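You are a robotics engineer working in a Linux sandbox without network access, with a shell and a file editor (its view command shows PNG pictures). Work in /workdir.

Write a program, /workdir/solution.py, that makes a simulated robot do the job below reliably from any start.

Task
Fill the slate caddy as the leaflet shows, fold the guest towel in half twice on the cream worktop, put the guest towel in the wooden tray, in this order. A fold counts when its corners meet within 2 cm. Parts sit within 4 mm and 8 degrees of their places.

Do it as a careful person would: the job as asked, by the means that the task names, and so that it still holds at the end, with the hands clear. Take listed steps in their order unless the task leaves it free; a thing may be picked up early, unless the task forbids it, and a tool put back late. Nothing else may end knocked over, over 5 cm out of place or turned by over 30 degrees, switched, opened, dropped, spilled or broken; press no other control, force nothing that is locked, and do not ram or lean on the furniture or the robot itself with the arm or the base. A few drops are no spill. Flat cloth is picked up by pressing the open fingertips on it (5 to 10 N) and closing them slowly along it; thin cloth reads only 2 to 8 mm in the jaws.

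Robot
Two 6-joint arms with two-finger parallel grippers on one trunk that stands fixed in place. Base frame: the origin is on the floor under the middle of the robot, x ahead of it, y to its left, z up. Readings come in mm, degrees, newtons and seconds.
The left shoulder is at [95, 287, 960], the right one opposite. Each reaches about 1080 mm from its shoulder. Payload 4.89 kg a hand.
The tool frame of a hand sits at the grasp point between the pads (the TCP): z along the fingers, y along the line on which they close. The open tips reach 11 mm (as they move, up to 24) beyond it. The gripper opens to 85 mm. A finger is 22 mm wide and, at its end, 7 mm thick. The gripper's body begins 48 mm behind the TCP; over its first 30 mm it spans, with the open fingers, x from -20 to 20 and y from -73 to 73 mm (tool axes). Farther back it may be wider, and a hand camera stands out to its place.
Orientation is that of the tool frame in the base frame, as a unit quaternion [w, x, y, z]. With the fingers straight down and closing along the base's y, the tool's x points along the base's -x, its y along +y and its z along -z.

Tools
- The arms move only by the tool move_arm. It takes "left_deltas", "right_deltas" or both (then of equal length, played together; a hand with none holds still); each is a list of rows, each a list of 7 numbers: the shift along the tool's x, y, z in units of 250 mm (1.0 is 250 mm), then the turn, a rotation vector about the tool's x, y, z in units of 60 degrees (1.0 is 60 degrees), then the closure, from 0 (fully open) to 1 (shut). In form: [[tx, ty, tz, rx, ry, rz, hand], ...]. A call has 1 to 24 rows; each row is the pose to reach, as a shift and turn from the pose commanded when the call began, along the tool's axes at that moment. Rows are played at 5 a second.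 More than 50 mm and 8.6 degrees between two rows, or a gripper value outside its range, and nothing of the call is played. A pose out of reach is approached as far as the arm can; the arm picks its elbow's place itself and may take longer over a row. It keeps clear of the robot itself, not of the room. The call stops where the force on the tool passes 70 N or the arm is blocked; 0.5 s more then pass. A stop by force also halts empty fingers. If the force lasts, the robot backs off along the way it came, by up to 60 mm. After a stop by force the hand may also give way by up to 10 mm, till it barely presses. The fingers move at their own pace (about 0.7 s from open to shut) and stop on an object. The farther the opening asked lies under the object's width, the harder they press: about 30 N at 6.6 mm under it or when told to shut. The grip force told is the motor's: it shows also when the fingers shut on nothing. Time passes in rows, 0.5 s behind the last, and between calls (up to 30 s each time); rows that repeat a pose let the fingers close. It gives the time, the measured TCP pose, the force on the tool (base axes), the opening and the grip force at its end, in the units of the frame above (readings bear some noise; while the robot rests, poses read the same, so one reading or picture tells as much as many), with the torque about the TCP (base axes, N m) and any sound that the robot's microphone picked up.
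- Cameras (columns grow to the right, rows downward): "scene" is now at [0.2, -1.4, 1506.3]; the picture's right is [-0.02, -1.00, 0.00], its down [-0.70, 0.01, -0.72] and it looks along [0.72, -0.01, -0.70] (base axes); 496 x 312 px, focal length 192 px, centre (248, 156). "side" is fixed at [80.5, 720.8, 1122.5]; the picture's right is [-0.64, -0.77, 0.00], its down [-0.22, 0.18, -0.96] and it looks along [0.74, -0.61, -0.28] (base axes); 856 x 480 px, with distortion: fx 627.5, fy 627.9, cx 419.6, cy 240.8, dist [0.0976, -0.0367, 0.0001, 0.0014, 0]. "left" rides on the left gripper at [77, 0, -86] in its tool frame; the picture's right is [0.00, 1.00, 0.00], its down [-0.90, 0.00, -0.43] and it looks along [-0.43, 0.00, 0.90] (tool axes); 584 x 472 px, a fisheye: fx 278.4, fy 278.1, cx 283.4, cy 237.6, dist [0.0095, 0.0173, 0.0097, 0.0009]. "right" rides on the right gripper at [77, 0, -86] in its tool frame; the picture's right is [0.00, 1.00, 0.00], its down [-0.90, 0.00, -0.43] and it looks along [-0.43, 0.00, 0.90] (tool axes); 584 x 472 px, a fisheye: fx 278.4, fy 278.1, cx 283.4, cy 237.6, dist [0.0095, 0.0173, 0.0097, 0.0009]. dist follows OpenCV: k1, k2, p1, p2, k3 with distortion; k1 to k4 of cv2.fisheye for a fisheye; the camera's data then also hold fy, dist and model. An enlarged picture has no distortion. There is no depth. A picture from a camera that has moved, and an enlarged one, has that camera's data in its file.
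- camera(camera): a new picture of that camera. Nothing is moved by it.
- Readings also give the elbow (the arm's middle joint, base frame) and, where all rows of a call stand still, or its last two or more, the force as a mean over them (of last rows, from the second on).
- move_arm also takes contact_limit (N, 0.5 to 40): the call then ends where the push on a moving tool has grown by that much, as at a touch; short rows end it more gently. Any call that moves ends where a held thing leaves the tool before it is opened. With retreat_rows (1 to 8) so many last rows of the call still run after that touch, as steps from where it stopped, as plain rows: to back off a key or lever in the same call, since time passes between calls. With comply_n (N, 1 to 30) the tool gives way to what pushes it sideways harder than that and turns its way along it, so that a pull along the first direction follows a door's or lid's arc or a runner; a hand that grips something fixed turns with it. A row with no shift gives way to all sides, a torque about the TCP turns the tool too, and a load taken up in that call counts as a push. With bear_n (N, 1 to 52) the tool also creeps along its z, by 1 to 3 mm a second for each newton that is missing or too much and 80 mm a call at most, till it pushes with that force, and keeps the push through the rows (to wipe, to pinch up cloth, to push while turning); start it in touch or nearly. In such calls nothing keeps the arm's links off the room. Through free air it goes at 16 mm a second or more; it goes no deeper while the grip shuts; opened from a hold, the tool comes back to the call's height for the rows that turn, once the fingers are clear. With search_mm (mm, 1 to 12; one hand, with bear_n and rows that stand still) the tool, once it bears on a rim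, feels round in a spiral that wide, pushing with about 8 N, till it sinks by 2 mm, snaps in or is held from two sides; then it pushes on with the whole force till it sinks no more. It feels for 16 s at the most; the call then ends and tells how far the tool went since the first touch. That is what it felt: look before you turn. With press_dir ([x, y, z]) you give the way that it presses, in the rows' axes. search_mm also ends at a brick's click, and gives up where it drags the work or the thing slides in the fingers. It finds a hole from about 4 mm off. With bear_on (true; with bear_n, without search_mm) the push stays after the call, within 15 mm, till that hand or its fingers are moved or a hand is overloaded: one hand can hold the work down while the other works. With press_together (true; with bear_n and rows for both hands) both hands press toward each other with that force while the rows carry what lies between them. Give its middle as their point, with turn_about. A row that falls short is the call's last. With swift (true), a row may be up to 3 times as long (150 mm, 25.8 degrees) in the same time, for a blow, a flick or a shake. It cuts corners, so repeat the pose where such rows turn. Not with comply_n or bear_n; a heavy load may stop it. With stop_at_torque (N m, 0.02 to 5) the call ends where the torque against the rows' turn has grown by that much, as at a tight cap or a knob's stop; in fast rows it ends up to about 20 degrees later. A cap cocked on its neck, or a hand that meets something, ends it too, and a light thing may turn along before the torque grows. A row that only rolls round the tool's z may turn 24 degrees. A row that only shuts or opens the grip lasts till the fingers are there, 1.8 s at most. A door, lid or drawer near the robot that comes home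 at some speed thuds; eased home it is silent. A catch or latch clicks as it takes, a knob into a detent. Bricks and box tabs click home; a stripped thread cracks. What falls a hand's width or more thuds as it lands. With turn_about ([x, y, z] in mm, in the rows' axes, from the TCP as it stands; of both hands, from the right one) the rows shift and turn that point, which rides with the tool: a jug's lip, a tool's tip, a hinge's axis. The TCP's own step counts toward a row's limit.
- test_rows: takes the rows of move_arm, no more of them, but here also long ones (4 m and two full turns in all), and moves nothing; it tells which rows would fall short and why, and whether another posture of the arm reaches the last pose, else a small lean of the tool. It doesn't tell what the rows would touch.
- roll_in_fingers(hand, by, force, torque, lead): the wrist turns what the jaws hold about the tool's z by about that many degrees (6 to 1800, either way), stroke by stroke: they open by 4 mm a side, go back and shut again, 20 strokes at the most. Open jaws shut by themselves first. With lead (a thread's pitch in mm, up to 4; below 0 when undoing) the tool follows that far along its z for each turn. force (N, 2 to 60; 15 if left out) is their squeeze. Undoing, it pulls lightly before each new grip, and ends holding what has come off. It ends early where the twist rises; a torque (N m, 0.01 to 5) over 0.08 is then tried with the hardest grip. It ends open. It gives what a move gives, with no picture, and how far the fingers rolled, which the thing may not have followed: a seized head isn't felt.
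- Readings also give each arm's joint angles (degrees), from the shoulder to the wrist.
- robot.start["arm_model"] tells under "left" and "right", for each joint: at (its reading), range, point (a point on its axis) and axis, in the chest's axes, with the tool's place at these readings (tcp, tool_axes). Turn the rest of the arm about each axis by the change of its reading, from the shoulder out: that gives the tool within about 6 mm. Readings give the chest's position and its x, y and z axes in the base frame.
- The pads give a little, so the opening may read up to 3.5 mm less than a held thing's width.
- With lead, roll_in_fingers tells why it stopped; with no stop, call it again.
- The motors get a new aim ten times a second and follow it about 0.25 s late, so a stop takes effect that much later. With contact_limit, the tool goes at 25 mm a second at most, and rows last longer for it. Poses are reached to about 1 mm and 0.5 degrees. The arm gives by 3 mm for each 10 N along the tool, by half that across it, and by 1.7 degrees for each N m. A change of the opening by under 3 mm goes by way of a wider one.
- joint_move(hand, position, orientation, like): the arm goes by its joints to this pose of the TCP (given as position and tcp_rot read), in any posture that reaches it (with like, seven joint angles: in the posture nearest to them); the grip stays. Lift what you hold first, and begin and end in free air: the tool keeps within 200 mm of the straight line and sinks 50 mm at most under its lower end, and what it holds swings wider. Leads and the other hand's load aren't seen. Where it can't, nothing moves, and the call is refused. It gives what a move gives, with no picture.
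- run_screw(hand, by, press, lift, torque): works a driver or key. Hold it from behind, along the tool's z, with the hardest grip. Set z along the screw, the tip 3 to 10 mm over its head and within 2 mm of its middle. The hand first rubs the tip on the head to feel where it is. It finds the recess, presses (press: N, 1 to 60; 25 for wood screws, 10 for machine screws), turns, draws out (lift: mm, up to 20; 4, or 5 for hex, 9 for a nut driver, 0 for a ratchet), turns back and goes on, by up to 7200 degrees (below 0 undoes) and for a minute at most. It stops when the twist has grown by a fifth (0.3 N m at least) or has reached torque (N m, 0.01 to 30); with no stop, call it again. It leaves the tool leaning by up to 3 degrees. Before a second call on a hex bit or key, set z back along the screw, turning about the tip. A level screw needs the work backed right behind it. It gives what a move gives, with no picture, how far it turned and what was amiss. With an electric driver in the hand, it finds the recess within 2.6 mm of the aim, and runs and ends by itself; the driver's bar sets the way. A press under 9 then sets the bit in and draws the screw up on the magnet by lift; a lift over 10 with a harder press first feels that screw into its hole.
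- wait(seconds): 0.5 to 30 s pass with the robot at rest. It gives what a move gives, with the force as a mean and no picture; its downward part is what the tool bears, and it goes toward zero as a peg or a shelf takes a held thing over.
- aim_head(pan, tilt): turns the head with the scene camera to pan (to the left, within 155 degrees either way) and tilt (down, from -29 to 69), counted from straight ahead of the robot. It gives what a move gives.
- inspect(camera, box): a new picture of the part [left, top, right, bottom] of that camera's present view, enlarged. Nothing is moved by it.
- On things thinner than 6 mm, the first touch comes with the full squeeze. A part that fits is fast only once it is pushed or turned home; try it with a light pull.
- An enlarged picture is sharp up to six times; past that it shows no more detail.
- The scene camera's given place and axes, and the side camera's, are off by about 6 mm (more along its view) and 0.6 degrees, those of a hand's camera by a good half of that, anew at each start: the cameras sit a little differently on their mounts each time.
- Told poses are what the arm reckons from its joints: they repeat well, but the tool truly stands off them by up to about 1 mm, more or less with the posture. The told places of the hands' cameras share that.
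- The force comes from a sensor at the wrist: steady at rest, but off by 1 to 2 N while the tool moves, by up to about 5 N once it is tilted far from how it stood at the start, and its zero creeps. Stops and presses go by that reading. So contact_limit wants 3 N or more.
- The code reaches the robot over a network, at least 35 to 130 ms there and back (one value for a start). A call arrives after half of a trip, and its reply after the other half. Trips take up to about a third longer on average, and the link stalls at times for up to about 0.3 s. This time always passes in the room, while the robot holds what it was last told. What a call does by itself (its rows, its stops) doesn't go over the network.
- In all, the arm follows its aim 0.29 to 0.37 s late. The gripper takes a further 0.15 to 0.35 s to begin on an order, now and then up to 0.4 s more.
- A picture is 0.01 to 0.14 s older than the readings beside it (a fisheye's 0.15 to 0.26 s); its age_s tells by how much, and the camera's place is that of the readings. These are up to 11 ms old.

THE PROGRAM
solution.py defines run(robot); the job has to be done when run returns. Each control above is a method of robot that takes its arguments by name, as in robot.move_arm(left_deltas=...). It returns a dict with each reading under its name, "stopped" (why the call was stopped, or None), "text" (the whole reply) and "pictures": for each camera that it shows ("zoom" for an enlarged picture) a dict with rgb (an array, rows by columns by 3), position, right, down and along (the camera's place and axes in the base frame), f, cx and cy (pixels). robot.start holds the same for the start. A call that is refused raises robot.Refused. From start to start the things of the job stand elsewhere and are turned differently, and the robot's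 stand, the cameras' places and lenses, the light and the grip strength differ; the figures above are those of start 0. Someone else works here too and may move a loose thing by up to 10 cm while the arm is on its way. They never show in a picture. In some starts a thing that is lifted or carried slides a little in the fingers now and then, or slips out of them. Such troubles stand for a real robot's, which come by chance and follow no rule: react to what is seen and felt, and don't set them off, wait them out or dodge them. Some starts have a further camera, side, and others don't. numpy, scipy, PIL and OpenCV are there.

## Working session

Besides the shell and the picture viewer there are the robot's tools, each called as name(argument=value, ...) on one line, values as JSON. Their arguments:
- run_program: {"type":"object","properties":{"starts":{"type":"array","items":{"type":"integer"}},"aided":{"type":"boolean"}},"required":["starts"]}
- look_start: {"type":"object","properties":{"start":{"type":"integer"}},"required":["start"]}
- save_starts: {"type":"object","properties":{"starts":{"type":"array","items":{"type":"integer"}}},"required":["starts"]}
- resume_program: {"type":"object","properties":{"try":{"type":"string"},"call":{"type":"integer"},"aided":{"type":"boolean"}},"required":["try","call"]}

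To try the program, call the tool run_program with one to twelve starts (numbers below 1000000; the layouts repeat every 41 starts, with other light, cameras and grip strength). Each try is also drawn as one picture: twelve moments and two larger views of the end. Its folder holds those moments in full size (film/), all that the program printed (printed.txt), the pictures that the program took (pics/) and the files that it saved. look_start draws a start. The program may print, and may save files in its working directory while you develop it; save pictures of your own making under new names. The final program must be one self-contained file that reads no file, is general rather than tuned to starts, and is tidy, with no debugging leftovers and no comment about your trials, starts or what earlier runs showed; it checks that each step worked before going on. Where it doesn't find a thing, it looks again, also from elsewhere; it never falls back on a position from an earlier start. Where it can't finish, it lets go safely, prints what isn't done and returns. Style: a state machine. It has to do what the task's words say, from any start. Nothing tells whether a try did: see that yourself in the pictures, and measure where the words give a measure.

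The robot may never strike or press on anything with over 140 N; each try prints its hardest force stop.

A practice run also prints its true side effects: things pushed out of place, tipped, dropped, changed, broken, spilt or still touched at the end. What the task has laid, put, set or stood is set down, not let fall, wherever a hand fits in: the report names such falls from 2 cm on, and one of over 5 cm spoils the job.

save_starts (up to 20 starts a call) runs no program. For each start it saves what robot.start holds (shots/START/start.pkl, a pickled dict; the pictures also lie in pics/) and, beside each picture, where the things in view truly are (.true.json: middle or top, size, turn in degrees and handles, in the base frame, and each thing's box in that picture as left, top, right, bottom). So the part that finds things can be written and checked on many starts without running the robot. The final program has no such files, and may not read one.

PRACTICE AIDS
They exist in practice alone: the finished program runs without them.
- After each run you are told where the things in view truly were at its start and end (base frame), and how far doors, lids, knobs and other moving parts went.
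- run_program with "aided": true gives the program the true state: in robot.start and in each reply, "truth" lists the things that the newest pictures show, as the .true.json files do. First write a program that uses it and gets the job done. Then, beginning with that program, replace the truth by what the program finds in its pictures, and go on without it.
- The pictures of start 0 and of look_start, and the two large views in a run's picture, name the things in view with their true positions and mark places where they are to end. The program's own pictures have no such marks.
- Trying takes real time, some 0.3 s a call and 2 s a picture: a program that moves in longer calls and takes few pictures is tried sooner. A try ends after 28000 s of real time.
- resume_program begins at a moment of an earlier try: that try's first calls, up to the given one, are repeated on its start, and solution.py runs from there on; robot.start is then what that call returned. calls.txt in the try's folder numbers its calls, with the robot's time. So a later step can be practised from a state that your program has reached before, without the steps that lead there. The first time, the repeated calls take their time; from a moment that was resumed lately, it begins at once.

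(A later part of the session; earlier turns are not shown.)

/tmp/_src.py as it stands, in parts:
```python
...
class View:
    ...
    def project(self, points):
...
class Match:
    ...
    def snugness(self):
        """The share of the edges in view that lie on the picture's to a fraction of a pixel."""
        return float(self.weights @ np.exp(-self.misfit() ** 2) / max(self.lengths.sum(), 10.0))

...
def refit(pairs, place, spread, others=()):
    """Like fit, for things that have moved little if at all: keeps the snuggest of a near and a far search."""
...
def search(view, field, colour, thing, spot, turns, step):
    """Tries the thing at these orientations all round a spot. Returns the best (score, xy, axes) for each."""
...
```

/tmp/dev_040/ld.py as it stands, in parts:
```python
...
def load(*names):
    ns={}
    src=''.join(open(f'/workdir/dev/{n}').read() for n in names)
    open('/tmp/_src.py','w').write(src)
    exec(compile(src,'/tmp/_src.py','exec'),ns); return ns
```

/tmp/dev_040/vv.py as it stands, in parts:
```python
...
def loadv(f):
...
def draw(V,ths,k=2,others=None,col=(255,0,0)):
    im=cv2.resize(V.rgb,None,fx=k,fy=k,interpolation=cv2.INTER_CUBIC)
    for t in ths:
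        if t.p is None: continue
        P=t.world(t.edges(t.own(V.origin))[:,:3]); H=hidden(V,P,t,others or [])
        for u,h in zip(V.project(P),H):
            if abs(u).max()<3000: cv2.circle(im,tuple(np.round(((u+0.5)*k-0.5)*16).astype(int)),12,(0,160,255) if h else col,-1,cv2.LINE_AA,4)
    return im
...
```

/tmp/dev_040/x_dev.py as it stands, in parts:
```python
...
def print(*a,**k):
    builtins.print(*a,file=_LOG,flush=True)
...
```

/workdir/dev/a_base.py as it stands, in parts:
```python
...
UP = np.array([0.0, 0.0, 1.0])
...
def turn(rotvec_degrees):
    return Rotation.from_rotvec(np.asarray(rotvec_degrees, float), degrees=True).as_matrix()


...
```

run_program(starts=[0,2,5,9,13,16,20,26], aided=true)

```text
start 0: the program ran to its end; ended at 837 s after 366 calls; force stops 0; side effects: none; picture: runs/041_start0/film.png
truly, at the start (base frame, mm): slate caddy middle [807.0, 306.0, 753.0], turned -85.0 degrees; mini shampoo middle [830.0, 526.0, 780.0], turned 172.0 degrees; mini conditioner middle [709.0, 460.0, 780.0], turned 136.0 degrees; mini lotion middle [757.0, 576.0, 780.0], turned -74.0 degrees; mini shower gel middle [936.0, 408.0, 780.0], turned 3.0 degrees; guest soap middle [857.0, 432.0, 770.0], turned -27.0 degrees; dental kit middle [928.0, 143.0, 782.0], turned -108.0 degrees; guest towel middle [853.0, -72.0, 762.0], its own corners [[858.0, 17.0, 743.0], [818.0, -114.0, 743.0], [831.0, -202.0, 752.0], [909.0, -4.0, 744.0]], 25% lying open; cream worktop top [1005.0, 0.0, 740.0], turned -90.0 degrees; towel tray top [820.0, -335.0, 746.0], turned -90.0 degrees
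truly, at the end (base frame, mm): slate caddy middle [807.0, 306.0, 753.0], turned -85.0 degrees; mini shampoo middle [830.0, 526.0, 780.0], turned 172.0 degrees; mini conditioner middle [709.0, 460.0, 780.0], turned 136.0 degrees; mini lotion middle [757.0, 576.0, 780.0], turned -74.0 degrees; mini shower gel middle [738.0, 165.0, 780.0], turned -21.0 degrees; guest soap middle [857.0, 432.0, 770.0], turned -27.0 degrees; dental kit middle [918.0, 316.0, 808.0], turned -99.0 degrees; guest towel middle [853.0, -72.0, 762.0], its own corners [[858.0, 17.0, 743.0], [818.0, -114.0, 743.0], [831.0, -202.0, 752.0], [909.0, -4.0, 744.0]], 25% lying open; cream worktop top [1005.0, 0.0, 740.0], turned -90.0 degrees; towel tray top [820.0, -335.0, 746.0], turned -90.0 degrees
pick_part: there is no way to take the dental kit
Not done: the dental kit is not in the caddy; the soap is not in the caddy; the shower gel is not in the caddy; the lotion is not in the caddy; the conditioner is not in the caddy; the shampoo is not in the caddy; the towel is not folded twice; the towel is not in the tray.

start 2: the program ran to its end; ended at 924 s after 337 calls; force stops 0; side effects: none; picture: runs/041_start2/film.png
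truly, at the start (base frame, mm): slate caddy middle [823.0, 234.0, 753.0], turned 86.0 degrees; mini shampoo middle [941.0, 354.0, 780.0], turned -171.0 degrees; mini conditioner middle [873.0, 422.0, 780.0], turned -3.0 degrees; mini lotion middle [800.0, 318.0, 780.0], turned 171.0 degrees; mini shower gel middle [808.0, 433.0, 780.0], turned -97.0 degrees; guest soap middle [861.0, 316.0, 770.0], turned -177.0 degrees; dental kit middle [766.0, 529.0, 782.0], turned 104.0 degrees; guest towel middle [844.0, -16.0, 761.0], its own corners [[880.0, 69.0, 743.0], [796.0, -40.0, 743.0], [775.0, -128.0, 750.0], [926.0, 27.0, 744.0]], 26% lying open; cream worktop top [1005.0, 0.0, 740.0], turned -90.0 degrees; towel tray top [820.0, -335.0, 746.0], turned -90.0 degrees
truly, at the end (base frame, mm): slate caddy middle [823.0, 235.0, 753.0], turned 86.0 degrees; mini shampoo middle [941.0, 354.0, 780.0], turned -171.0 degrees; mini conditioner middle [873.0, 422.0, 780.0], turned -3.0 degrees; mini lotion middle [735.0, 540.0, 780.0], turned -167.0 degrees; mini shower gel middle [808.0, 433.0, 780.0], turned -97.0 degrees; guest soap middle [746.0, 241.0, 784.0], turned -94.0 degrees; dental kit middle [709.0, 242.0, 789.0], turned -94.0 degrees; guest towel middle [844.0, -16.0, 761.0], its own corners [[880.0, 69.0, 743.0], [796.0, -40.0, 743.0], [775.0, -128.0, 750.0], [926.0, 27.0, 744.0]], 26% lying open; cream worktop top [1005.0, 0.0, 740.0], turned -90.0 degrees; towel tray top [820.0, -335.0, 746.0], turned -90.0 degrees
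pick_part: there is no way to take the dental kit

start 5: the program ran to its end; ended at 940 s after 400 calls; force stops 0; side effects: none; picture: runs/041_start5/film.png
truly, at the start (base frame, mm): slate caddy middle [815.0, 215.0, 753.0], turned 87.0 degrees; mini shampoo middle [722.0, 499.0, 780.0], turned -5.0 degrees; mini conditioner middle [652.0, 340.0, 780.0], turned 126.0 degrees; mini lotion middle [906.0, 527.0, 780.0], turned 138.0 degrees; mini shower gel middle [798.0, 444.0, 780.0], turned 70.0 degrees; guest soap middle [810.0, 387.0, 770.0], turned 37.0 degrees; dental kit middle [714.0, 315.0, 782.0], turned 58.0 degrees; guest towel middle [790.0, -9.0, 762.0], its own corners [[831.0, 74.0, 743.0], [738.0, -29.0, 743.0], [711.0, -116.0, 752.0], [871.0, 23.0, 744.0]], 26% lying open; cream worktop top [955.0, 50.0, 740.0], turned -90.0 degrees; towel tray top [770.0, -285.0, 746.0], turned -90.0 degrees; wooden tray middle [770.0, -285.0, 751.0], turned -90.0 degrees; leaflet middle [1078.0, 267.0, 873.0], turned -92.0 degrees
truly, at the end (base frame, mm): slate caddy middle [812.0, 217.0, 753.0], turned 87.0 degrees; mini shampoo middle [722.0, 499.0, 780.0], turned -5.0 degrees; mini conditioner middle [652.0, 340.0, 780.0], turned 126.0 degrees; mini lotion middle [906.0, 527.0, 780.0], turned 138.0 degrees; mini shower gel middle [785.0, 211.0, 780.0], turned -173.0 degrees; guest soap middle [746.0, 220.0, 776.0], turned 87.0 degrees; dental kit middle [702.0, 221.0, 788.0], turned 87.0 degrees; guest towel middle [790.0, -9.0, 762.0], its own corners [[831.0, 74.0, 743.0], [738.0, -29.0, 743.0], [711.0, -116.0, 752.0], [871.0, 23.0, 744.0]], 26% lying open; cream worktop top [955.0, 50.0, 740.0], turned -90.0 degrees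; towel tray top [770.0, -285.0, 746.0], turned -90.0 degrees; leaflet middle [1078.0, 267.0, 873.0], turned -92.0 degrees
choose_part: the shower gel is nowhere to be seen
choose_part: the shower gel is nowhere to be seen
choose_part: the shower gel is nowhere to be seen
choose_part: the shower gel is nowhere to be seen
choose_part: the shower gel is nowhere to be seen
choose_part: the shower gel is nowhere to be seen
choose_part: the shower gel is nowhere to be seen
choose_part: the shower gel is nowhere to be seen
choose_part: the shower gel is nowhere to be seen
choose_part: the shower gel is nowhere to be seen
choose_part: the shower gel is nowhere to be seen
choose_part: the shower gel is nowhere to be seen

start 9: the program ran to its end; ended at 751 s after 423 calls; force stops 0; side effects: none; picture: runs/041_start9/film.png
truly, at the start (base frame, mm): slate caddy middle [778.0, 229.0, 753.0], turned 88.0 degrees; mini shampoo middle [940.0, 436.0, 780.0], turned 70.0 degrees; mini conditioner middle [693.0, 522.0, 780.0], turned -79.0 degrees; mini lotion middle [776.0, 335.0, 780.0], turned -47.0 degrees; mini shower gel middle [834.0, 493.0, 780.0], turned 15.0 degrees; guest soap middle [670.0, 443.0, 770.0], turned -32.0 degrees; dental kit middle [681.0, 317.0, 782.0], turned 142.0 degrees; guest towel middle [789.0, -63.0, 761.0], its own corners [[842.0, 8.0, 743.0], [734.0, -73.0, 743.0], [695.0, -152.0, 749.0], [874.0, -42.0, 744.0]], 26% lying open; cream worktop top [955.0, 0.0, 740.0], turned -90.0 degrees; towel tray top [770.0, -335.0, 746.0], turned -90.0 degrees; wooden tray middle [770.0, -335.0, 751.0], turned -90.0 degrees
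truly, at the end (base frame, mm): slate caddy middle [775.0, 228.0, 753.0], turned 90.0 degrees; mini shampoo middle [886.0, 226.0, 786.0], turned 56.0 degrees; mini conditioner middle [841.0, 227.0, 786.0], turned -32.0 degrees; mini lotion middle [797.0, 227.0, 786.0], turned -151.0 degrees; mini shower gel middle [753.0, 227.0, 786.0], turned 166.0 degrees; guest soap middle [710.0, 228.0, 776.0], turned 90.0 degrees; dental kit middle [664.0, 229.0, 788.0], turned -90.0 degrees; guest towel middle [789.0, -63.0, 761.0], its own corners [[842.0, 8.0, 743.0], [734.0, -73.0, 743.0], [695.0, -152.0, 749.0], [874.0, -42.0, 744.0]], 26% lying open; cream worktop top [955.0, 0.0, 740.0], turned -90.0 degrees; towel tray top [770.0, -335.0, 746.0], turned -90.0 degrees
carry_part: stopped in row 8 (left hand): the held thing left the tool; the commanded pose is now the measured one
set_part_down: stopped in row 15 (left hand): the held thing left the tool; the commanded pose is now the measured one

start 13: the program ran to its end; ended at 677 s after 330 calls; force stops 0; side effects: none; picture: runs/041_start13/film.png
truly, at the start (base frame, mm): slate caddy middle [780.0, 352.0, 753.0], turned -94.0 degrees; mini shampoo middle [806.0, 435.0, 780.0], turned -40.0 degrees; mini conditioner middle [724.0, 449.0, 780.0], turned 7.0 degrees; mini lotion middle [728.0, 503.0, 780.0], turned 7.0 degrees; mini shower gel middle [880.0, 542.0, 780.0], turned 170.0 degrees; guest soap middle [804.0, 658.0, 770.0], turned -169.0 degrees; dental kit middle [847.0, 195.0, 782.0], turned 20.0 degrees; guest towel middle [815.0, 99.0, 761.0], its own corners [[824.0, 208.0, 743.0], [772.0, 65.0, 743.0], [773.0, -31.0, 743.0], [879.0, 164.0, 743.0]], 27% lying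 open; cream worktop top [955.0, 100.0, 740.0], turned -90.0 degrees; towel tray top [770.0, -235.0, 746.0], turned -90.0 degrees; wooden tray middle [770.0, -235.0, 751.0], turned -90.0 degrees
truly, at the end (base frame, mm): slate caddy middle [780.0, 354.0, 753.0], turned -93.0 degrees; mini shampoo middle [806.0, 435.0, 780.0], turned -40.0 degrees; mini conditioner middle [724.0, 449.0, 780.0], turned 7.0 degrees; mini lotion middle [728.0, 503.0, 780.0], turned 7.0 degrees; mini shower gel middle [829.0, 415.0, 764.0], turned 145.0 degrees; guest soap middle [845.0, 350.0, 776.0], turned 87.0 degrees; dental kit middle [891.0, 348.0, 788.0], turned 87.0 degrees; guest towel middle [815.0, 99.0, 761.0], its own corners [[822.0, 209.0, 743.0], [772.0, 65.0, 743.0], [773.0, -31.0, 743.0], [879.0, 164.0, 743.0]], 27% lying open; cream worktop top [955.0, 100.0, 740.0], turned -90.0 degrees; towel tray top [770.0, -235.0, 746.0], turned -90.0 degrees
pick_part: there is no way to take the shower gel
Not done: the shower gel is not in the caddy; the lotion is not in the caddy; the conditioner is not in the caddy; the shampoo is not in the caddy; the towel is not folded twice; the towel is not in the tray.

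start 16: the program ran to its end; ended at 907 s after 406 calls; force stops 0; side effects: none; picture: runs/041_start16/film.png
truly, at the start (base frame, mm): slate caddy middle [816.0, 335.0, 753.0], turned 81.0 degrees; mini shampoo middle [894.0, 641.0, 780.0], turned 41.0 degrees; mini conditioner middle [876.0, 531.0, 780.0], turned 113.0 degrees; mini lotion middle [700.0, 623.0, 780.0], turned -11.0 degrees; mini shower gel middle [620.0, 466.0, 780.0], turned -97.0 degrees; guest soap middle [764.0, 466.0, 770.0], turned 0.0 degrees; dental kit middle [820.0, 461.0, 782.0], turned -173.0 degrees; guest towel middle [773.0, 53.0, 762.0], its own corners [[802.0, 131.0, 743.0], [725.0, 24.0, 743.0], [711.0, -58.0, 746.0], [847.0, 100.0, 744.0]], 26% lying open; cream worktop top [955.0, 100.0, 740.0], turned -90.0 degrees; towel tray top [770.0, -235.0, 746.0], turned -90.0 degrees
truly, at the end (base frame, mm): slate caddy middle [816.0, 335.0, 753.0], turned 81.0 degrees; mini shampoo middle [894.0, 641.0, 780.0], turned 41.0 degrees; mini conditioner middle [876.0, 531.0, 780.0], turned 113.0 degrees; mini lotion middle [700.0, 623.0, 780.0], turned -11.0 degrees; mini shower gel middle [620.0, 466.0, 780.0], turned -97.0 degrees; guest soap middle [764.0, 461.0, 770.0], turned 4.0 degrees; dental kit middle [781.0, 520.0, 749.0], turned -105.0 degrees; guest towel middle [773.0, 53.0, 762.0], its own corners [[802.0, 131.0, 743.0], [725.0, 24.0, 743.0], [711.0, -58.0, 746.0], [847.0, 100.0, 744.0]], 26% lying open; cream worktop top [955.0, 100.0, 740.0], turned -90.0 degrees; towel tray top [770.0, -235.0, 746.0], turned -90.0 degrees

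start 20: the program ran to its end; ended at 758 s after 390 calls; force stops 0; side effects: none; picture: runs/041_start20/film.png
truly, at the start (base frame, mm): slate caddy middle [813.0, 189.0, 753.0], turned -92.0 degrees; mini shampoo middle [940.0, 330.0, 780.0], turned -19.0 degrees; mini conditioner middle [828.0, 268.0, 780.0], turned -120.0 degrees; mini lotion middle [793.0, 385.0, 780.0], turned 164.0 degrees; mini shower gel middle [736.0, 344.0, 780.0], turned -173.0 degrees; guest soap middle [847.0, 109.0, 770.0], turned -35.0 degrees; dental kit middle [668.0, 328.0, 782.0], turned -141.0 degrees; guest towel middle [769.0, -98.0, 762.0], its own corners [[766.0, -7.0, 743.0], [733.0, -140.0, 743.0], [760.0, -237.0, 764.0], [829.0, -25.0, 744.0]], 26% lying open; cream worktop top [955.0, -100.0, 740.0], turned -90.0 degrees; towel tray top [770.0, -435.0, 746.0], turned -90.0 degrees
truly, at the end (base frame, mm): slate caddy middle [813.0, 189.0, 753.0], turned -92.0 degrees; mini shampoo middle [940.0, 330.0, 780.0], turned -19.0 degrees; mini conditioner middle [828.0, 268.0, 780.0], turned -120.0 degrees; mini lotion middle [793.0, 385.0, 780.0], turned 164.0 degrees; mini shower gel middle [821.0, 211.0, 806.0], turned -159.0 degrees; guest soap middle [877.0, 186.0, 776.0], turned -92.0 degrees; dental kit middle [923.0, 186.0, 788.0], turned -92.0 degrees; guest towel middle [769.0, -98.0, 762.0], its own corners [[766.0, -7.0, 743.0], [733.0, -140.0, 743.0], [760.0, -237.0, 764.0], [829.0, -25.0, 744.0]], 26% lying open; cream worktop top [955.0, -100.0, 740.0], turned -90.0 degrees; towel tray top [770.0, -435.0, 746.0], turned -90.0 degrees
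set_part_down: stopped in row 18 (left hand): the held thing left the tool; the commanded pose is now the measured one
Not done: the shower gel is not in the caddy; the lotion is not in the caddy; the conditioner is not in the caddy; the shampoo is not in the caddy; the towel is not folded twice; the towel is not in the tray.

start 26: the program ran to its end; ended at 399 s after 248 calls; force stops 0; side effects: none; picture: runs/041_start26/film.png
truly, at the start (base frame, mm): slate caddy middle [807.0, 91.0, 753.0], turned -86.0 degrees; mini shampoo middle [696.0, 313.0, 780.0], turned -140.0 degrees; mini conditioner middle [860.0, 449.0, 780.0], turned 100.0 degrees; mini lotion middle [717.0, 389.0, 780.0], turned 104.0 degrees; mini shower gel middle [942.0, 186.0, 780.0], turned 89.0 degrees; guest soap middle [969.0, 418.0, 770.0], turned 127.0 degrees; dental kit middle [825.0, 306.0, 782.0], turned 93.0 degrees; guest towel middle [765.0, -146.0, 762.0], its own corners [[811.0, -74.0, 743.0], [712.0, -162.0, 743.0], [679.0, -245.0, 747.0], [850.0, -118.0, 744.0]], 26% lying open; cream worktop top [955.0, -100.0, 740.0], turned -90.0 degrees; towel tray top [770.0, -435.0, 746.0], turned -90.0 degrees; wooden tray middle [770.0, -435.0, 751.0], turned -90.0 degrees
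truly, at the end (base frame, mm): slate caddy middle [807.0, 91.0, 753.0], turned -86.0 degrees; mini shampoo middle [698.0, 83.0, 786.0], turned -151.0 degrees; mini conditioner middle [742.0, 86.0, 786.0], turned -135.0 degrees; mini lotion middle [785.0, 90.0, 786.0], turned 67.0 degrees; mini shower gel middle [828.0, 93.0, 786.0], turned 83.0 degrees; guest soap middle [871.0, 95.0, 776.0], turned -86.0 degrees; dental kit middle [917.0, 98.0, 788.0], turned 94.0 degrees; guest towel middle [765.0, -146.0, 762.0], its own corners [[811.0, -74.0, 743.0], [712.0, -162.0, 743.0], [679.0, -245.0, 747.0], [850.0, -118.0, 744.0]], 26% lying open; cream worktop top [955.0, -100.0, 740.0], turned -90.0 degrees; towel tray top [770.0, -435.0, 746.0], turned -90.0 degrees
```

```bash
cd /workdir; cat > dev/drops.sh <<'E'
#!/bin/bash
# drops.sh run start [lines]: what follows each drop
awk -v L=${3:-14} '/DROPPED|left the tool;/{n=0; on=1} on&&!/STATE|track caddy|via spot|^  File|^    |^$|Trouble:|RECOVER/{ if(!/ part / || /lying|none|TILT/){ if(n++<L) print substr($0,1,128)} } /release_part/{on=0}' /workdir/runs/$1_start$2/log.txt
E
chmod +x dev/drops.sh; grep -h DROPPED runs/041*/log.txt | cut -c1-120; for s in 9 26; do echo == $s; dev/drops.sh 041 $s 16; done
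```

```text
[33 57s] DROPPED dental kit 4 4 [918.0 315.0 808.0] tilt 0 in caddy [112.1 -1.29 68.0]
[49 80s] DROPPED soap 1 14 [808.0 627.0 770.0] tilt 0 in caddy [9.99 275.9 30.0]
[90 156s] DROPPED shower gel 3 5 [824.0 412.0 765.0] tilt 72 in caddy [41.2 60.6 25.0]
[57 101s] DROPPED dental kit 5 9 [784.0 506.0 749.0] tilt 90 in caddy [59.4 -164.4 9.00]
[33 53s] DROPPED dental kit 7 7 [750.0 257.0 775.0] tilt 90 in caddy [75.3 -18.0 35.0]
[152 265s] DROPPED soap 10 11 [765.0 243.0 796.0] tilt 0 in caddy [59.4 -5.38 56.0]
[49 78s] DROPPED soap 3 8 [841.0 72.0 752.0] tilt 90 in caddy [32.7 -116.6 12.0]
[116 196s] DROPPED shower gel 3 4 [821.0 211.0 806.0] tilt 0 in caddy [8.24 21.6 66.0]
[49 77s] DROPPED soap 7 8 [876.0 188.0 763.0] tilt 90 in caddy [76.4 93.6 23.0]
[115 184s] DROPPED lotion 3 7 [681.0 244.0 754.0] tilt 90 in caddy [-114.3 162.7 14.0]
[166 267s] DROPPED conditioner 8 9 [1004.0 560.0 754.0] tilt 90 in caddy [229.7 455.6 14.0]
[112 215s] DROPPED shower gel 4 5 [780.0 211.0 780.0] tilt 90 in caddy [31.2 7.12 40.0]
[33 52s] DROPPED dental kit 4 8 [669.0 330.0 755.0] tilt 90 in caddy [111.4 -99.3 15.0]
[119 202s] DROPPED soap 1 8 [655.0 434.0 770.0] tilt 0 in caddy [128.2 -201.9 30.0]
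[262 491s] DROPPED shower gel 2 9 [753.0 632.0 754.0] tilt 90 in caddy [22.3 -405.7 14.0]
[312 570s] DROPPED lotion 1 3 [762.0 373.0 754.0] tilt 90 in caddy [11.9 -146.6 14.0]
[362 654s] DROPPED conditioner 6 8 [788.0 340.0 754.0] tilt 90 in caddy [-14.2 -113.8 14.0]
== 9
[33 52s] DROPPED dental kit 4 8 [669.0 330.0 755.0] tilt 90 in caddy [111.4 -99.3 15.0]
[39 59s]  part dental kit 0.95 e[-0.81 -2.13 0.00] y74.9 TILT90 lying
[39 59s] plan dental kit grip lean [-2.24 -34.9] yaw 86.3
[41 66s] hover 1.00 moved 1.95 e[0.12 -0.41 0.00] y75.2 TILT90 lying
[41 66s]    ink 0.83 1.09 0.01
[41 66s] plan dental kit grip lean [-2.04 -34.9] yaw 86.7
[44 72s] closed 17.5 [-0.60 0.60 -1.70] off [-0.52 0.06 -0.20] e[0.12 -0.41 0.00] y57.2 TILT90 lying
[47 78s]  in hand [-0.47 -0.22 -0.00 0.09] 0.83 2.40 err e[0.64 -0.87 -0.36] y0.4 TILT1
[50 82s] set down [0.13 -0.08 -0.13] e[0.17 -1.20 -0.63] y0.2 TILT1
[58 93s] plan dental kit grip lean [0.00 0.00] yaw -61.4
[60 99s] hover 0.94 moved 1.98 e[0.80 -0.84 0.50] y0.5
[60 99s] plan dental kit grip lean [0.00 0.00] yaw -62.5
[63 105s] closed 29.0 [1.20 1.00 -0.50] off [-0.10 -0.26 0.20] e[-0.20 -0.84 -0.50] y-0.5
[65 108s]   STOP stopped in row 8 (left hand): the held thing left the tool; the commanded pose is now the measured one
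[65 108s] EXC le "solution.py", line 2466, in run
[71 115s]  part dental kit 0.99 e[-1.20 -0.76 0.00] y0.6 TILT90 lying
[71 115s] plan dental kit grip lean [33.7 -29.8] yaw -41.4
[73 123s] hover 0.98 moved 0.60 e[-0.65 -1.00 0.00] y0.3 TILT90 lying
[73 123s]    ink 11.9 0.43 -0.68
[73 123s] plan dental kit grip lean [-18.7 16.6] yaw 138.3
[73 123s] plan dental kit grip lean [-18.7 16.6] yaw 138.3
[76 132s] hover 1.00 moved 0.51 e[-0.32 -1.40 0.00] y0.5 TILT90 lying
[76 132s]    ink 0.36 10.7 -0.79
[76 132s] plan dental kit grip lean [-18.7 16.6] yaw 138.5
[79 138s] closed 29.7 [0.40 0.80 0.50] off [0.33 0.18 0.00] e[-0.32 -1.40 0.00] y0.5 TILT90 lying
[82 145s]  in hand [1.04 0.12 -0.00 0.78] 0.94 2.54 err e[1.30 0.49 1.92] y0.2
[85 148s] set down [0.03 0.49 1.34] e[1.30 0.43 0.84] y0.3
[93 160s] plan dental kit grip lean [0.00 0.00] yaw 43.8
[95 165s] hover 0.94 moved 0.52 e[-0.38 -1.31 0.50] y0.4
[95 165s] plan dental kit grip lean [0.00 0.00] yaw 44.4
[98 171s] closed 29.7 [0.20 0.80 0.70] off [-0.22 0.51 0.70] e[-0.38 -1.31 0.50] y0.4
[119 202s] DROPPED soap 1 8 [655.0 434.0 770.0] tilt 0 in caddy [128.2 -201.9 30.0]
[125 210s] plan soap grip lean [0.00 0.00] yaw 49.8
[127 214s] hover 0.90 moved 1.75 e[-0.78 -0.46 0.00] y0.5
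[127 214s] plan soap grip lean [0.00 0.00] yaw 49.5
[130 221s] closed 45.8 [0.50 1.40 -0.10] off [0.98 0.66 0.20] e[-0.78 -0.46 0.00] y0.5
[133 226s]  in hand [0.85 -0.03 -0.00 1.51] 0.87 2.45 err e[0.38 -0.57 -0.31] y0.7
[133 226s]  caddy 1.00 moved 0.68 e[0.22 -0.24 0.00] y0.7
[135 228s]  in hand [-0.71 0.05 -0.00 2.47] 0.94 2.67 err e[-1.06 -0.37 -0.09] y0.7 TILT1
[135 228s]  caddy 1.00 moved 0.19 e[0.20 -0.06 0.00] y0.7
[137 230s] down [-0.44 -0.26 19.4] [0.20 1.00 0.90] e[-1.13 -0.76 0.40] y0.7 TILT4
[138 230s]  in hand [-0.54 -0.00 -0.00 0.41] 0.94 2.74 err e[-1.82 -0.74 0.71] y0.7 TILT4
[138 230s]  caddy 1.00 moved 0.18 e[0.02 -0.03 0.00] y0.7
[142 251s] down [0.15 -1.52 19.6] [0.10 1.30 5.90] e[-1.92 -1.07 0.60] y0.2 TILT4
[143 251s]  in hand [0.08 -0.06 -0.00 -0.17] 0.96 2.82 err e[-1.78 -1.13 0.70] y0.2 TILT4
[143 251s]  caddy 1.00 moved 1.90 e[-0.84 -0.43 0.00] y0.3
[147 272s] down [0.15 -0.85 19.6] [-2.50 -1.60 8.70] e[-1.70 -1.40 0.60] y0.3 TILT4
[151 278s]   STOP stopped in row 15 (left hand): the held thing left the tool; the commanded pose is now the measured one
[151 278s] EXC Traceback (most recent call last):
[157 285s]  part shower gel 0.78 e[-13.4 -8.42 -0.80] TILT90 lying
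[157 285s]  part soap 0.84 e[-18.6 -12.5 18.0] y-2.0 TILT90
[157 285s] plan soap grip lean [0.00 0.00] yaw 31.0
[159 301s] hover 0.98 moved 28.1 e[-0.22 -1.29 0.00] y0.9 TILT90 lying
[159 301s]    ink 0.18 5.21 -0.91
[159 301s] plan soap grip lean [-20.7 -13.9] yaw -146.1
[162 310s] hover 0.98 moved 1.37 e[1.15 -1.35 0.00] y0.2 TILT90 lying
[162 310s]    ink 0.21 5.17 -0.80
[162 310s] plan soap grip lean [-20.9 -13.7] yaw -146.8
[165 316s] closed 45.8 [-0.20 0.70 -0.50] off [0.57 0.57 0.70] e[0.15 -0.35 0.00] y0.2 TILT90 lying
[166 319s]   STOP stopped in row 5 (left hand): the held thing left the tool; the commanded pose is now the measured one
[173 329s]  part shower gel 0.91 e[8.47 5.32 -0.80] TILT90 lying
[173 329s]  part soap 0.98 e[-0.35 -1.04 0.00] y0.3 TILT90 lying
[173 329s] plan soap grip lean [-20.9 -13.7] yaw -146.7
[176 341s] hover 0.83 moved 1.82 e[1.46 -0.95 0.00] y0.4 TILT90 lying
[176 341s]    ink 0.20 4.82 -0.81
[176 341s] plan soap grip lean [-20.9 -13.8] yaw -146.6
[179 347s] closed 45.8 [0.30 1.00 -0.90] off [0.56 -0.54 -0.30] e[0.46 0.05 0.00] y0.4 TILT90 lying
[183 357s]  in hand [1.72 0.05 -0.00 0.54] 0.87 2.41 err e[1.62 0.35 1.73] y1.7
[186 360s] set down [-0.19 0.24 1.83] e[1.84 0.12 1.83] y1.1 TILT1
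[194 372s]  part shower gel 0.91 e[0.13 0.26 -0.80] TILT90 lying
[194 372s] plan soap grip lean [0.00 0.00] yaw 40.7
[196 376s] hover 0.95 moved 1.94 e[-1.00 -0.19 0.00] y0.5
[196 376s] plan soap grip lean [0.00 0.00] yaw 40.5
[199 382s] closed 45.8 [0.10 1.10 0.10] off [0.30 -0.21 0.20] e[-0.00 -1.19 0.00] y0.5
[202 387s]  in hand [1.57 -0.08 -0.00 1.64] 0.90 2.53 err e[1.20 -0.40 0.16] y-0.1 TILT1
[262 491s] DROPPED shower gel 2 9 [753.0 632.0 754.0] tilt 90 in caddy [22.3 -405.7 14.0]
[268 499s]  part shower gel 0.90 e[-0.32 -0.16 -0.80] TILT90 lying
[268 499s] plan shower gel grip lean [3.98 -64.9] yaw 93.5
[270 505s] hover 0.94 moved 1.07 e[0.19 0.78 -0.80] TILT90 lying
[270 505s] plan shower gel grip lean [4.42 -64.8] yaw 93.9
[273 512s] closed 27.6 [-0.10 1.00 -2.30] off [0.06 0.18 -0.10] e[0.19 0.78 -0.80] TILT90 lying
[276 518s]  in hand [-0.08 -0.03 0.00 1.03] 0.96 2.65 err e[0.63 -0.22 -0.16] TILT1
[279 522s] set down [0.15 0.18 0.10] e[0.02 -0.70 -0.90] TILT1
[286 530s] plan shower gel grip lean [0.00 0.00] yaw 27.2
[288 535s] hover 0.94 moved 0.76 e[-0.42 -1.18 0.00]
[288 535s] plan shower gel grip lean [0.00 0.00] yaw 27.2
[291 541s] closed 27.6 [0.60 1.00 -0.90] off [-0.08 -0.32 0.60] e[-0.42 -0.18 -1.00]
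[294 546s]  in hand [-0.02 -0.03 -0.00 0.50] 0.87 2.38 err e[-0.45 -0.60 0.30]
[294 546s]  caddy 0.99 moved 0.66 e[-0.92 -1.56 0.00] y0.2
[296 548s]  in hand [0.33 -0.11 -0.00 -0.11] 0.96 2.59 err e[-0.80 -0.41 0.10]
[296 548s]  caddy 0.97 moved 0.36 e[-0.61 -1.36 0.00] y0.2
[312 570s] DROPPED lotion 1 3 [762.0 373.0 754.0] tilt 90 in caddy [11.9 -146.6 14.0]
[318 577s]  part lotion 0.83 e[0.36 -0.38 -0.80] TILT90 lying
[318 577s] plan lotion grip lean [13.5 -53.3] yaw 104.2
[320 587s] hover 0.88 moved 1.43 e[0.28 1.05 -0.80] TILT90 lying
[320 587s] plan lotion grip lean [15.7 -52.7] yaw 106.6
[323 593s] closed 28.0 [1.00 1.70 -2.00] off [0.03 -0.22 -0.30] e[0.28 1.05 -0.80] TILT90 lying
[326 600s]  in hand [0.28 -0.19 0.00 1.74] 0.93 2.49 err e[1.32 -0.59 -1.51]
[329 604s] set down [0.45 -0.18 -0.91] e[1.64 -0.30 -1.91]
[336 612s] plan lotion grip lean [0.00 0.00] yaw 9.95
[338 617s] hover 0.97 moved 0.37 e[-0.41 -0.59 0.00]
[338 617s] plan lotion grip lean [0.00 0.00] yaw 9.95
[341 622s] closed 27.6 [0.50 1.60 0.00] off [-0.49 0.29 -0.10] e[-0.41 -0.59 0.00]
[344 627s]  in hand [0.75 -0.04 0.00 0.63] 0.87 2.37 err e[-0.52 -0.97 -1.01]
[344 627s]  caddy 1.00 moved 0.57 e[-0.76 -1.80 0.00] y0.1
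[346 629s]  in hand [0.13 -0.06 0.00 0.09] 0.83 2.23 err e[-0.53 -0.80 -0.51]
[346 629s]  caddy 1.00 moved 0.02 e[-0.78 -1.78 0.00] y0.1
[362 654s] DROPPED conditioner 6 8 [788.0 340.0 754.0] tilt 90 in caddy [-14.2 -113.8 14.0]
[368 661s]  part conditioner 0.90 e[-0.18 -0.32 -0.80] TILT90 lying
[368 661s] plan conditioner grip lean [18.0 -41.2] yaw -66.4
[370 669s] hover 0.91 moved 1.05 e[-0.55 -1.31 -0.80] TILT90 lying
[370 669s] plan conditioner grip lean [18.0 -41.3] yaw -66.5
[373 676s] closed 27.6 [1.00 1.40 -0.80] off [-0.01 -0.22 0.00] e[0.45 -1.31 -0.80] TILT90 lying
[376 682s]  in hand [0.85 -0.42 -4.10 -2.30] 0.97 2.56 err e[0.43 -0.95 -6.68]
[379 686s] set down [0.14 -0.01 -5.78] e[0.20 -1.04 -6.78] TILT2
[387 697s] plan conditioner grip lean [0.00 0.00] yaw 13.7
[389 702s] hover 0.96 moved 0.45 e[-0.03 -1.47 0.00]
[389 702s] plan conditioner grip lean [0.00 0.00] yaw 13.7
[392 708s] closed 27.6 [0.20 0.20 0.40] off [0.33 -0.13 0.40] e[-0.03 -0.47 -1.00]
[395 712s]  in hand [-0.24 -0.11 -0.00 0.39] 0.94 2.54 err e[-0.68 -0.42 -0.20] TILT1
[395 712s]  caddy 1.00 moved 0.89 e[-0.85 -2.12 0.00] y0.1
[397 714s]  in hand [-0.29 -0.09 -0.00 0.02] 0.91 2.44 err e[-0.85 -0.57 -0.30]
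[397 714s]  caddy 1.00 moved 0.05 e[-0.88 -2.09 0.00] y0.1
== 26
[49 77s] DROPPED soap 7 8 [876.0 188.0 763.0] tilt 90 in caddy [76.4 93.6 23.0]
[55 85s]  part soap 0.95 e[-0.81 -0.03 0.00] y27.3 TILT90 lying
[55 85s] plan soap grip lean [6.84 -44.5] yaw -81.3
[57 94s] hover 0.89 moved 1.16 e[-0.30 -1.07 0.00] y25.2 TILT90 lying
[57 94s]    ink 1.39 1.63 0.03
[57 94s] plan soap grip lean [5.22 -44.7] yaw -83.3
[60 100s] closed 23.9 [1.10 -1.20 0.20] off [-0.56 -0.06 0.00] e[-0.30 -1.07 0.00] y70.2 TILT90 lying
[63 107s]  in hand [0.58 -0.19 -0.00 0.58] 0.75 2.10 err e[1.22 -1.04 -0.53] y-0.1 TILT1
[66 111s] set down [-0.34 -0.41 -0.34] e[0.43 -0.35 -0.34] y-0.1
[73 119s] plan soap grip lean [0.00 0.00] yaw -68.6
[75 126s] hover 0.82 moved 1.87 e[-1.33 -0.80 0.00] y-0.1
[75 126s] plan soap grip lean [0.00 0.00] yaw -70.1
[78 132s] closed 46.1 [0.30 0.10 0.10] off [0.13 -0.10 0.30] e[-0.33 -0.80 0.00] y-0.1
[81 137s]  in hand [-0.08 -0.05 -0.00 0.03] 0.91 2.54 err e[0.16 -0.45 0.10] y0.4
[81 137s]  caddy 1.00 moved 0.96 e[-0.60 -1.41 0.00] y-0.1
[83 139s]  in hand [-0.21 -0.11 -0.00 0.09] 0.93 2.64 err e[-0.18 -0.78 0.10] y-0.1
[115 184s] DROPPED lotion 3 7 [681.0 244.0 754.0] tilt 90 in caddy [-114.3 162.7 14.0]
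[121 191s]  part lotion 0.89 e[0.77 -0.52 -0.80] TILT90 lying
[121 191s] plan lotion grip lean [44.3 7.69] yaw 9.84
[123 199s] hover 0.89 moved 1.72 e[-0.94 -0.42 -0.80] TILT90 lying
[123 199s] plan lotion grip lean [44.3 7.69] yaw 9.84
[126 204s] closed 27.5 [1.20 0.00 -1.80] off [-0.29 0.31 -0.20] e[-0.94 -0.42 -0.80] TILT90 lying
[129 211s]  in hand [1.12 0.01 -0.00 -0.92] 0.94 2.38 err e[1.09 -0.50 -0.60] TILT1
[132 214s] set down [0.03 0.05 -0.20] e[0.87 -0.92 -1.20] TILT1
[140 225s] plan lotion grip lean [0.00 0.00] yaw 14.0
[142 230s] hover 0.95 moved 1.49 e[-0.36 -0.97 0.00]
[142 230s] plan lotion grip lean [0.00 0.00] yaw 14.0
[145 235s] closed 27.5 [-0.40 0.10 -0.20] off [0.06 -0.33 -0.30] e[-0.36 -0.97 0.00]
[148 240s]  in hand [0.82 -0.05 0.00 0.86] 0.82 2.23 err e[-0.60 -1.03 -0.71]
[148 240s]  caddy 1.00 moved 1.13 e[-0.59 -1.08 0.00] y-0.0
[150 242s]  in hand [-0.10 -0.03 0.00 0.08] 0.84 2.33 err e[-0.42 -1.16 -1.00] TILT1
[150 242s]  caddy 1.00 moved 0.17 e[-0.61 -1.25 0.00] y-0.1
[166 267s] DROPPED conditioner 8 9 [1004.0 560.0 754.0] tilt 90 in caddy [229.7 455.6 14.0]
[172 275s]  part conditioner 0.93 e[-0.74 -3.07 -0.80] TILT89 lying
[172 275s] plan conditioner grip lean [23.1 -9.58] yaw -22.5
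[174 282s] hover 0.91 moved 1.70 e[0.42 -1.82 -0.80] TILT89 lying
[174 282s] plan conditioner grip lean [22.6 -10.7] yaw 154.6
[174 282s] plan conditioner grip lean [22.6 -10.7] yaw 154.6
[177 291s] hover 0.93 moved 0.78 e[-0.22 -1.36 -0.80] TILT89 lying
[177 291s] plan conditioner grip lean [22.6 -10.7] yaw 154.6
[180 297s] closed 27.5 [0.60 0.10 -0.40] off [-0.25 0.23 0.30] e[-0.22 -1.36 -0.80] TILT90 lying
[184 305s]  in hand [-0.22 -0.06 0.00 -0.63] 0.85 2.36 err e[0.81 -0.69 -0.96] TILT90 lying
[187 308s] set down [0.06 0.14 -0.07] e[0.77 -0.92 -0.92] TILT90 lying
[194 317s]  part conditioner 0.93 e[0.74 -2.51 -0.80] TILT90 lying
[194 317s] plan conditioner grip lean [38.0 24.1] yaw 32.3
[196 322s] hover 0.97 moved 1.65 e[-0.07 -1.07 -0.80] TILT90 lying
[196 322s] plan conditioner grip lean [37.6 24.7] yaw 33.3
[199 329s] closed 27.5 [0.60 -0.60 0.40] off [-0.01 0.27 0.20] e[-0.07 -1.07 -0.80] TILT90 lying
```

```bash
cd /workdir; dev/drops.sh 041 16 26; echo; cat > /tmp/sw.py <<'E'
import re,glob,collections,numpy as np
D=collections.defaultdict(list)
for f in sorted(glob.glob('/workdir/runs/0[34][0-9]_*/log.txt')):
    part=None; acc=0; seq=[]
    for l in open(f):
        m=re.search(r'plan (dental kit|soap|shower gel|lotion|conditioner|shampoo)',l)
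        if m: part=m.group(1); acc=0
        m=re.search(r'in hand \[(\S+) (\S+) (\S+) (\S+)\]',l)
        if m: acc+=float(m.group(4))
        if '] down ' in l and part:
            t=re.search(r'TILT(\d+)',l); h=float(re.search(r'down \[\S+ \S+ (\S+)\]',l).group(1))
            D[part if part in('soap','dental kit') else 'bottle'].append((acc,int(t.group(1)) if t else 0,h))
for k,v in D.items():
    v=np.array(v); print(k,len(v),'swing sd',v[:,0].std().round(2),'mean',v[:,0].mean().round(2),'tilts',np.bincount(v[:,1].astype(int)),'on rim',(v[:,2]>7).sum())
    print('  ',[(round(a,1),int(t),int(h)) for a,t,h in v.tolist() if abs(a)>1.6 or t>1 or h>7])
E
python3 /tmp/sw.py
```

```text
[57 101s] DROPPED dental kit 5 9 [784.0 506.0 749.0] tilt 90 in caddy [59.4 -164.4 9.00]
[63 108s]  part dental kit 0.94 e[0.40 -0.58 0.00] y-0.8 TILT90 lying
[63 108s] plan dental kit drag lean [0.00 0.00] yaw -105.8
[66 117s] hover 1.00 moved 0.66 e[-0.22 -0.81 0.00] y0.7 TILT90 lying
[66 117s]    ink 12.6 3.51 -0.93
[66 117s] plan dental kit drag lean [0.00 0.00] yaw 75.7
[66 117s] plan dental kit drag lean [0.00 0.00] yaw 75.7
[69 126s] hover 1.00 moved 0.54 e[-0.26 -0.26 0.00] y1.0 TILT90 lying
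[69 126s]    ink 0.57 13.9 -0.92
[69 126s] plan dental kit drag lean [0.00 0.00] yaw 76.0
[73 132s] dragged [-7.76 29.0 0.00] e[-5.03 14.7 0.00] y1.0 TILT90 lying
[74 133s] plan dental kit grip lean [-34.0 8.49] yaw -14.0
[76 140s] hover 1.00 moved 16.0 e[0.91 -0.12 0.00] y0.1 TILT90 lying
[76 140s]    ink 0.74 15.4 -0.99
[76 140s] plan dental kit grip lean [33.8 -9.02] yaw -14.9
[78 144s] hover 1.00 moved 0.68 e[1.08 -0.78 0.00] y0.0 TILT90 lying
[78 144s]    ink 0.49 11.4 -0.70
[78 144s] plan dental kit grip lean [53.1 -14.2] yaw 165.0
[78 144s] plan dental kit grip lean [53.1 -14.2] yaw 165.0
[81 153s] hover 1.00 moved 0.92 e[0.28 -1.24 0.00] y-0.1 TILT90 lying
[81 153s]    ink 0.64 13.8 -0.98
[81 153s] plan dental kit grip lean [33.8 -9.11] yaw -15.1
[81 153s] plan dental kit grip lean [33.8 -9.11] yaw -15.1
[84 163s] hover 1.00 moved 0.49 e[0.50 -0.80 0.00] y0.0 TILT90 lying
[84 163s]    ink 0.42 11.5 -0.70
[84 163s] plan dental kit grip lean [33.8 -9.06] yaw -15.0
Traceback (most recent call last):
  File "/tmp/sw.py", line 11, in <module>
    t=re.search(r'TILT(\d+)',l); h=float(re.search(r'down \[\S+ \S+ (\S+)\]',l).group(1))
                                         ^^^^^^^^^^^^^^^^^^^^^^^^^^^^^^^^^^^^^^^^^^^^
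AttributeError: 'NoneType' object has no attribute 'group'
```

```bash
cd /workdir; sed -i "s/if '\] down ' in l and part/if '] down [' in l and part/" /tmp/sw.py; python3 /tmp/sw.py; dev/drops.sh 041 16 60 | tail -32 | grep -v ink | cut -c1-100 | head -16
```

```text
dental kit 37 swing sd 1.13 mean 0.43 tilts [13 21  1  1  1] on rim 7
   [(-4.4, 4, 6), (-3.2, 3, 5), (0.5, 1, 20), (1.1, 1, 20), (1.1, 1, 19), (1.4, 1, 18), (2.2, 2, 18), (0.2, 0, 21), (0.7, 1, 19)]
soap 45 swing sd 2.56 mean 2.07 tilts [ 6 10  7 13  5  0  1  2  0  0  0  0  1] on rim 18
   [(2.4, 2, -1), (2.3, 2, 18), (2.6, 2, 0), (1.6, 1, 18), (2.7, 3, 0), (2.2, 3, -1), (1.8, 2, 18), (2.4, 3, 0), (2.0, 2, 19), (2.2, 3, 0), (1.7, 1, 0), (2.2, 2, -1), (2.6, 3, 19), (3.5, 3, 0), (3.6, 3, 21), (-3.2, 3, 0), (2.9, 3, 19), (-3.7, 3, 0), (1.7, 1, 0), (4.0, 0, 24), (0.8, 12, 15), (12.7, 0, 1), (1.7, 2, 0), (4.0, 4, 19), (4.6, 6, 19), (3.0, 7, 19), (3.5, 3, 19), (3.9, 7, 17), (-4.8, 4, 2), (4.0, 4, 19), (4.4, 4, 19), (4.2, 4, 19), (3.5, 3, 19), (3.6, 3, 1)]
bottle 91 swing sd 0.31 mean 0.57 tilts [39 52] on rim 1
   [(0.3, 1, 18)]
[91 172s] plan dental kit grip lean [33.7 -9.55] yaw -15.8
[93 178s] hover 1.00 moved 0.32 e[0.72 -0.80 0.00] y0.0 TILT90 lying
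[93 178s] plan dental kit grip lean [33.8 -9.04] yaw -15.0
[95 182s] pick touched [-0.04 0.45 10.1] e[0.72 -0.80 0.00] y0.0 TILT90 lying
[100 188s]  part dental kit 0.93 e[0.99 -0.96 0.00] y-0.9 TILT90 lying
[100 188s] plan dental kit grip lean [33.7 -9.60] yaw -15.9
[102 193s] hover 1.00 moved 0.29 e[0.75 -0.80 0.00] y-0.1 TILT90 lying
[102 193s] plan dental kit grip lean [33.8 -9.09] yaw -15.1
[104 197s] pick touched [0.02 0.12 9.30] e[0.75 -0.80 0.00] y-0.1 TILT90 lying
[109 203s]  part dental kit 0.93 e[1.01 -0.95 0.00] y-0.9 TILT90 lying
[109 203s] plan dental kit grip lean [33.7 -9.56] yaw -15.9
[111 208s] hover 1.00 moved 0.40 e[0.64 -0.80 0.00] y-0.0 TILT90 lying
[111 208s] plan dental kit grip lean [33.8 -9.08] yaw -15.0
[113 212s] pick touched [0.64 0.32 9.60] e[0.64 -0.80 0.00] y-0.0 TILT90 lying
[118 218s]  part dental kit 0.93 e[1.08 -0.84 0.00] y-0.9 TILT90 lying
[118 218s] plan dental kit grip lean [33.7 -9.57] yaw -15.9
```

```bash
cd /workdir; cat > /tmp/sp.py <<'E'
from vv import *
import re
ims=[]; rows={}
for dd in sorted(glob.glob('/workdir/runs/04[01]_start*')+glob.glob('/workdir/runs/034_start*')):
  for name in ('soap','dental kit'):
    fs=[f for f in sorted(glob.glob(dd+'/v*.pkl'))[:14] if pickle.load(open(f,'rb'))['tag']=='insert '+name][:1]
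    for f in fs:
        v,T,d=loadv(f); t=T[name]; p0,R0=t.p,t.R; out=[]
        for sw in (3.0,0.01):
            def place(x):
                t.R=R0@turn([0,x[2],0]); t.p=p0+R0@[x[0],x[1],0]+(R0-t.R)@(UP*50)
            x,(m,)=refit([(v,t)],place,(2,0.3,sw),list(T.values())); out+=[x[0]*np.sign((v.origin-p0)@R0[:,0]),x[2]*np.sign((v.origin-p0)@R0[:,0]),m.snugness()]
        tr=d['truth'][{'soap':'guest soap'}.get(name,name)]
        rows.setdefault(name,[]).append(out)
        if name=='soap' and len(ims)<6:
            t.p,t.R=p0,R0; im=draw(v,[t],k=3); u=((v.project(t.middle)+0.5)*3).astype(int); ims.append(np.clip(im[u[1]-190:u[1]+250,u[0]-220:u[0]+220]*1.25,0,255).astype(np.uint8))
for k,r in rows.items():
    r=np.array(r); print(k,len(r),'free x,sw,snug | fixed x,sw,snug',r.mean(0).round(2),r.std(0).round(2))
cv2.imwrite('/workdir/out/m.png',np.vstack([np.hstack(ims[:3]),np.hstack(ims[3:6])])[...,::-1])
E
dev/py /tmp/sp.py
```

```text
soap 27 free x,sw,snug | fixed x,sw,snug [-0.56 -0.53  0.69 -0.17 -0.    0.61] [1.37 0.85 0.1  1.47 0.   0.13]
dental kit 30 free x,sw,snug | fixed x,sw,snug [-0.36 -0.23  0.73 -0.42 -0.    0.64] [1.18 0.46 0.12 1.51 0.   0.12]
```

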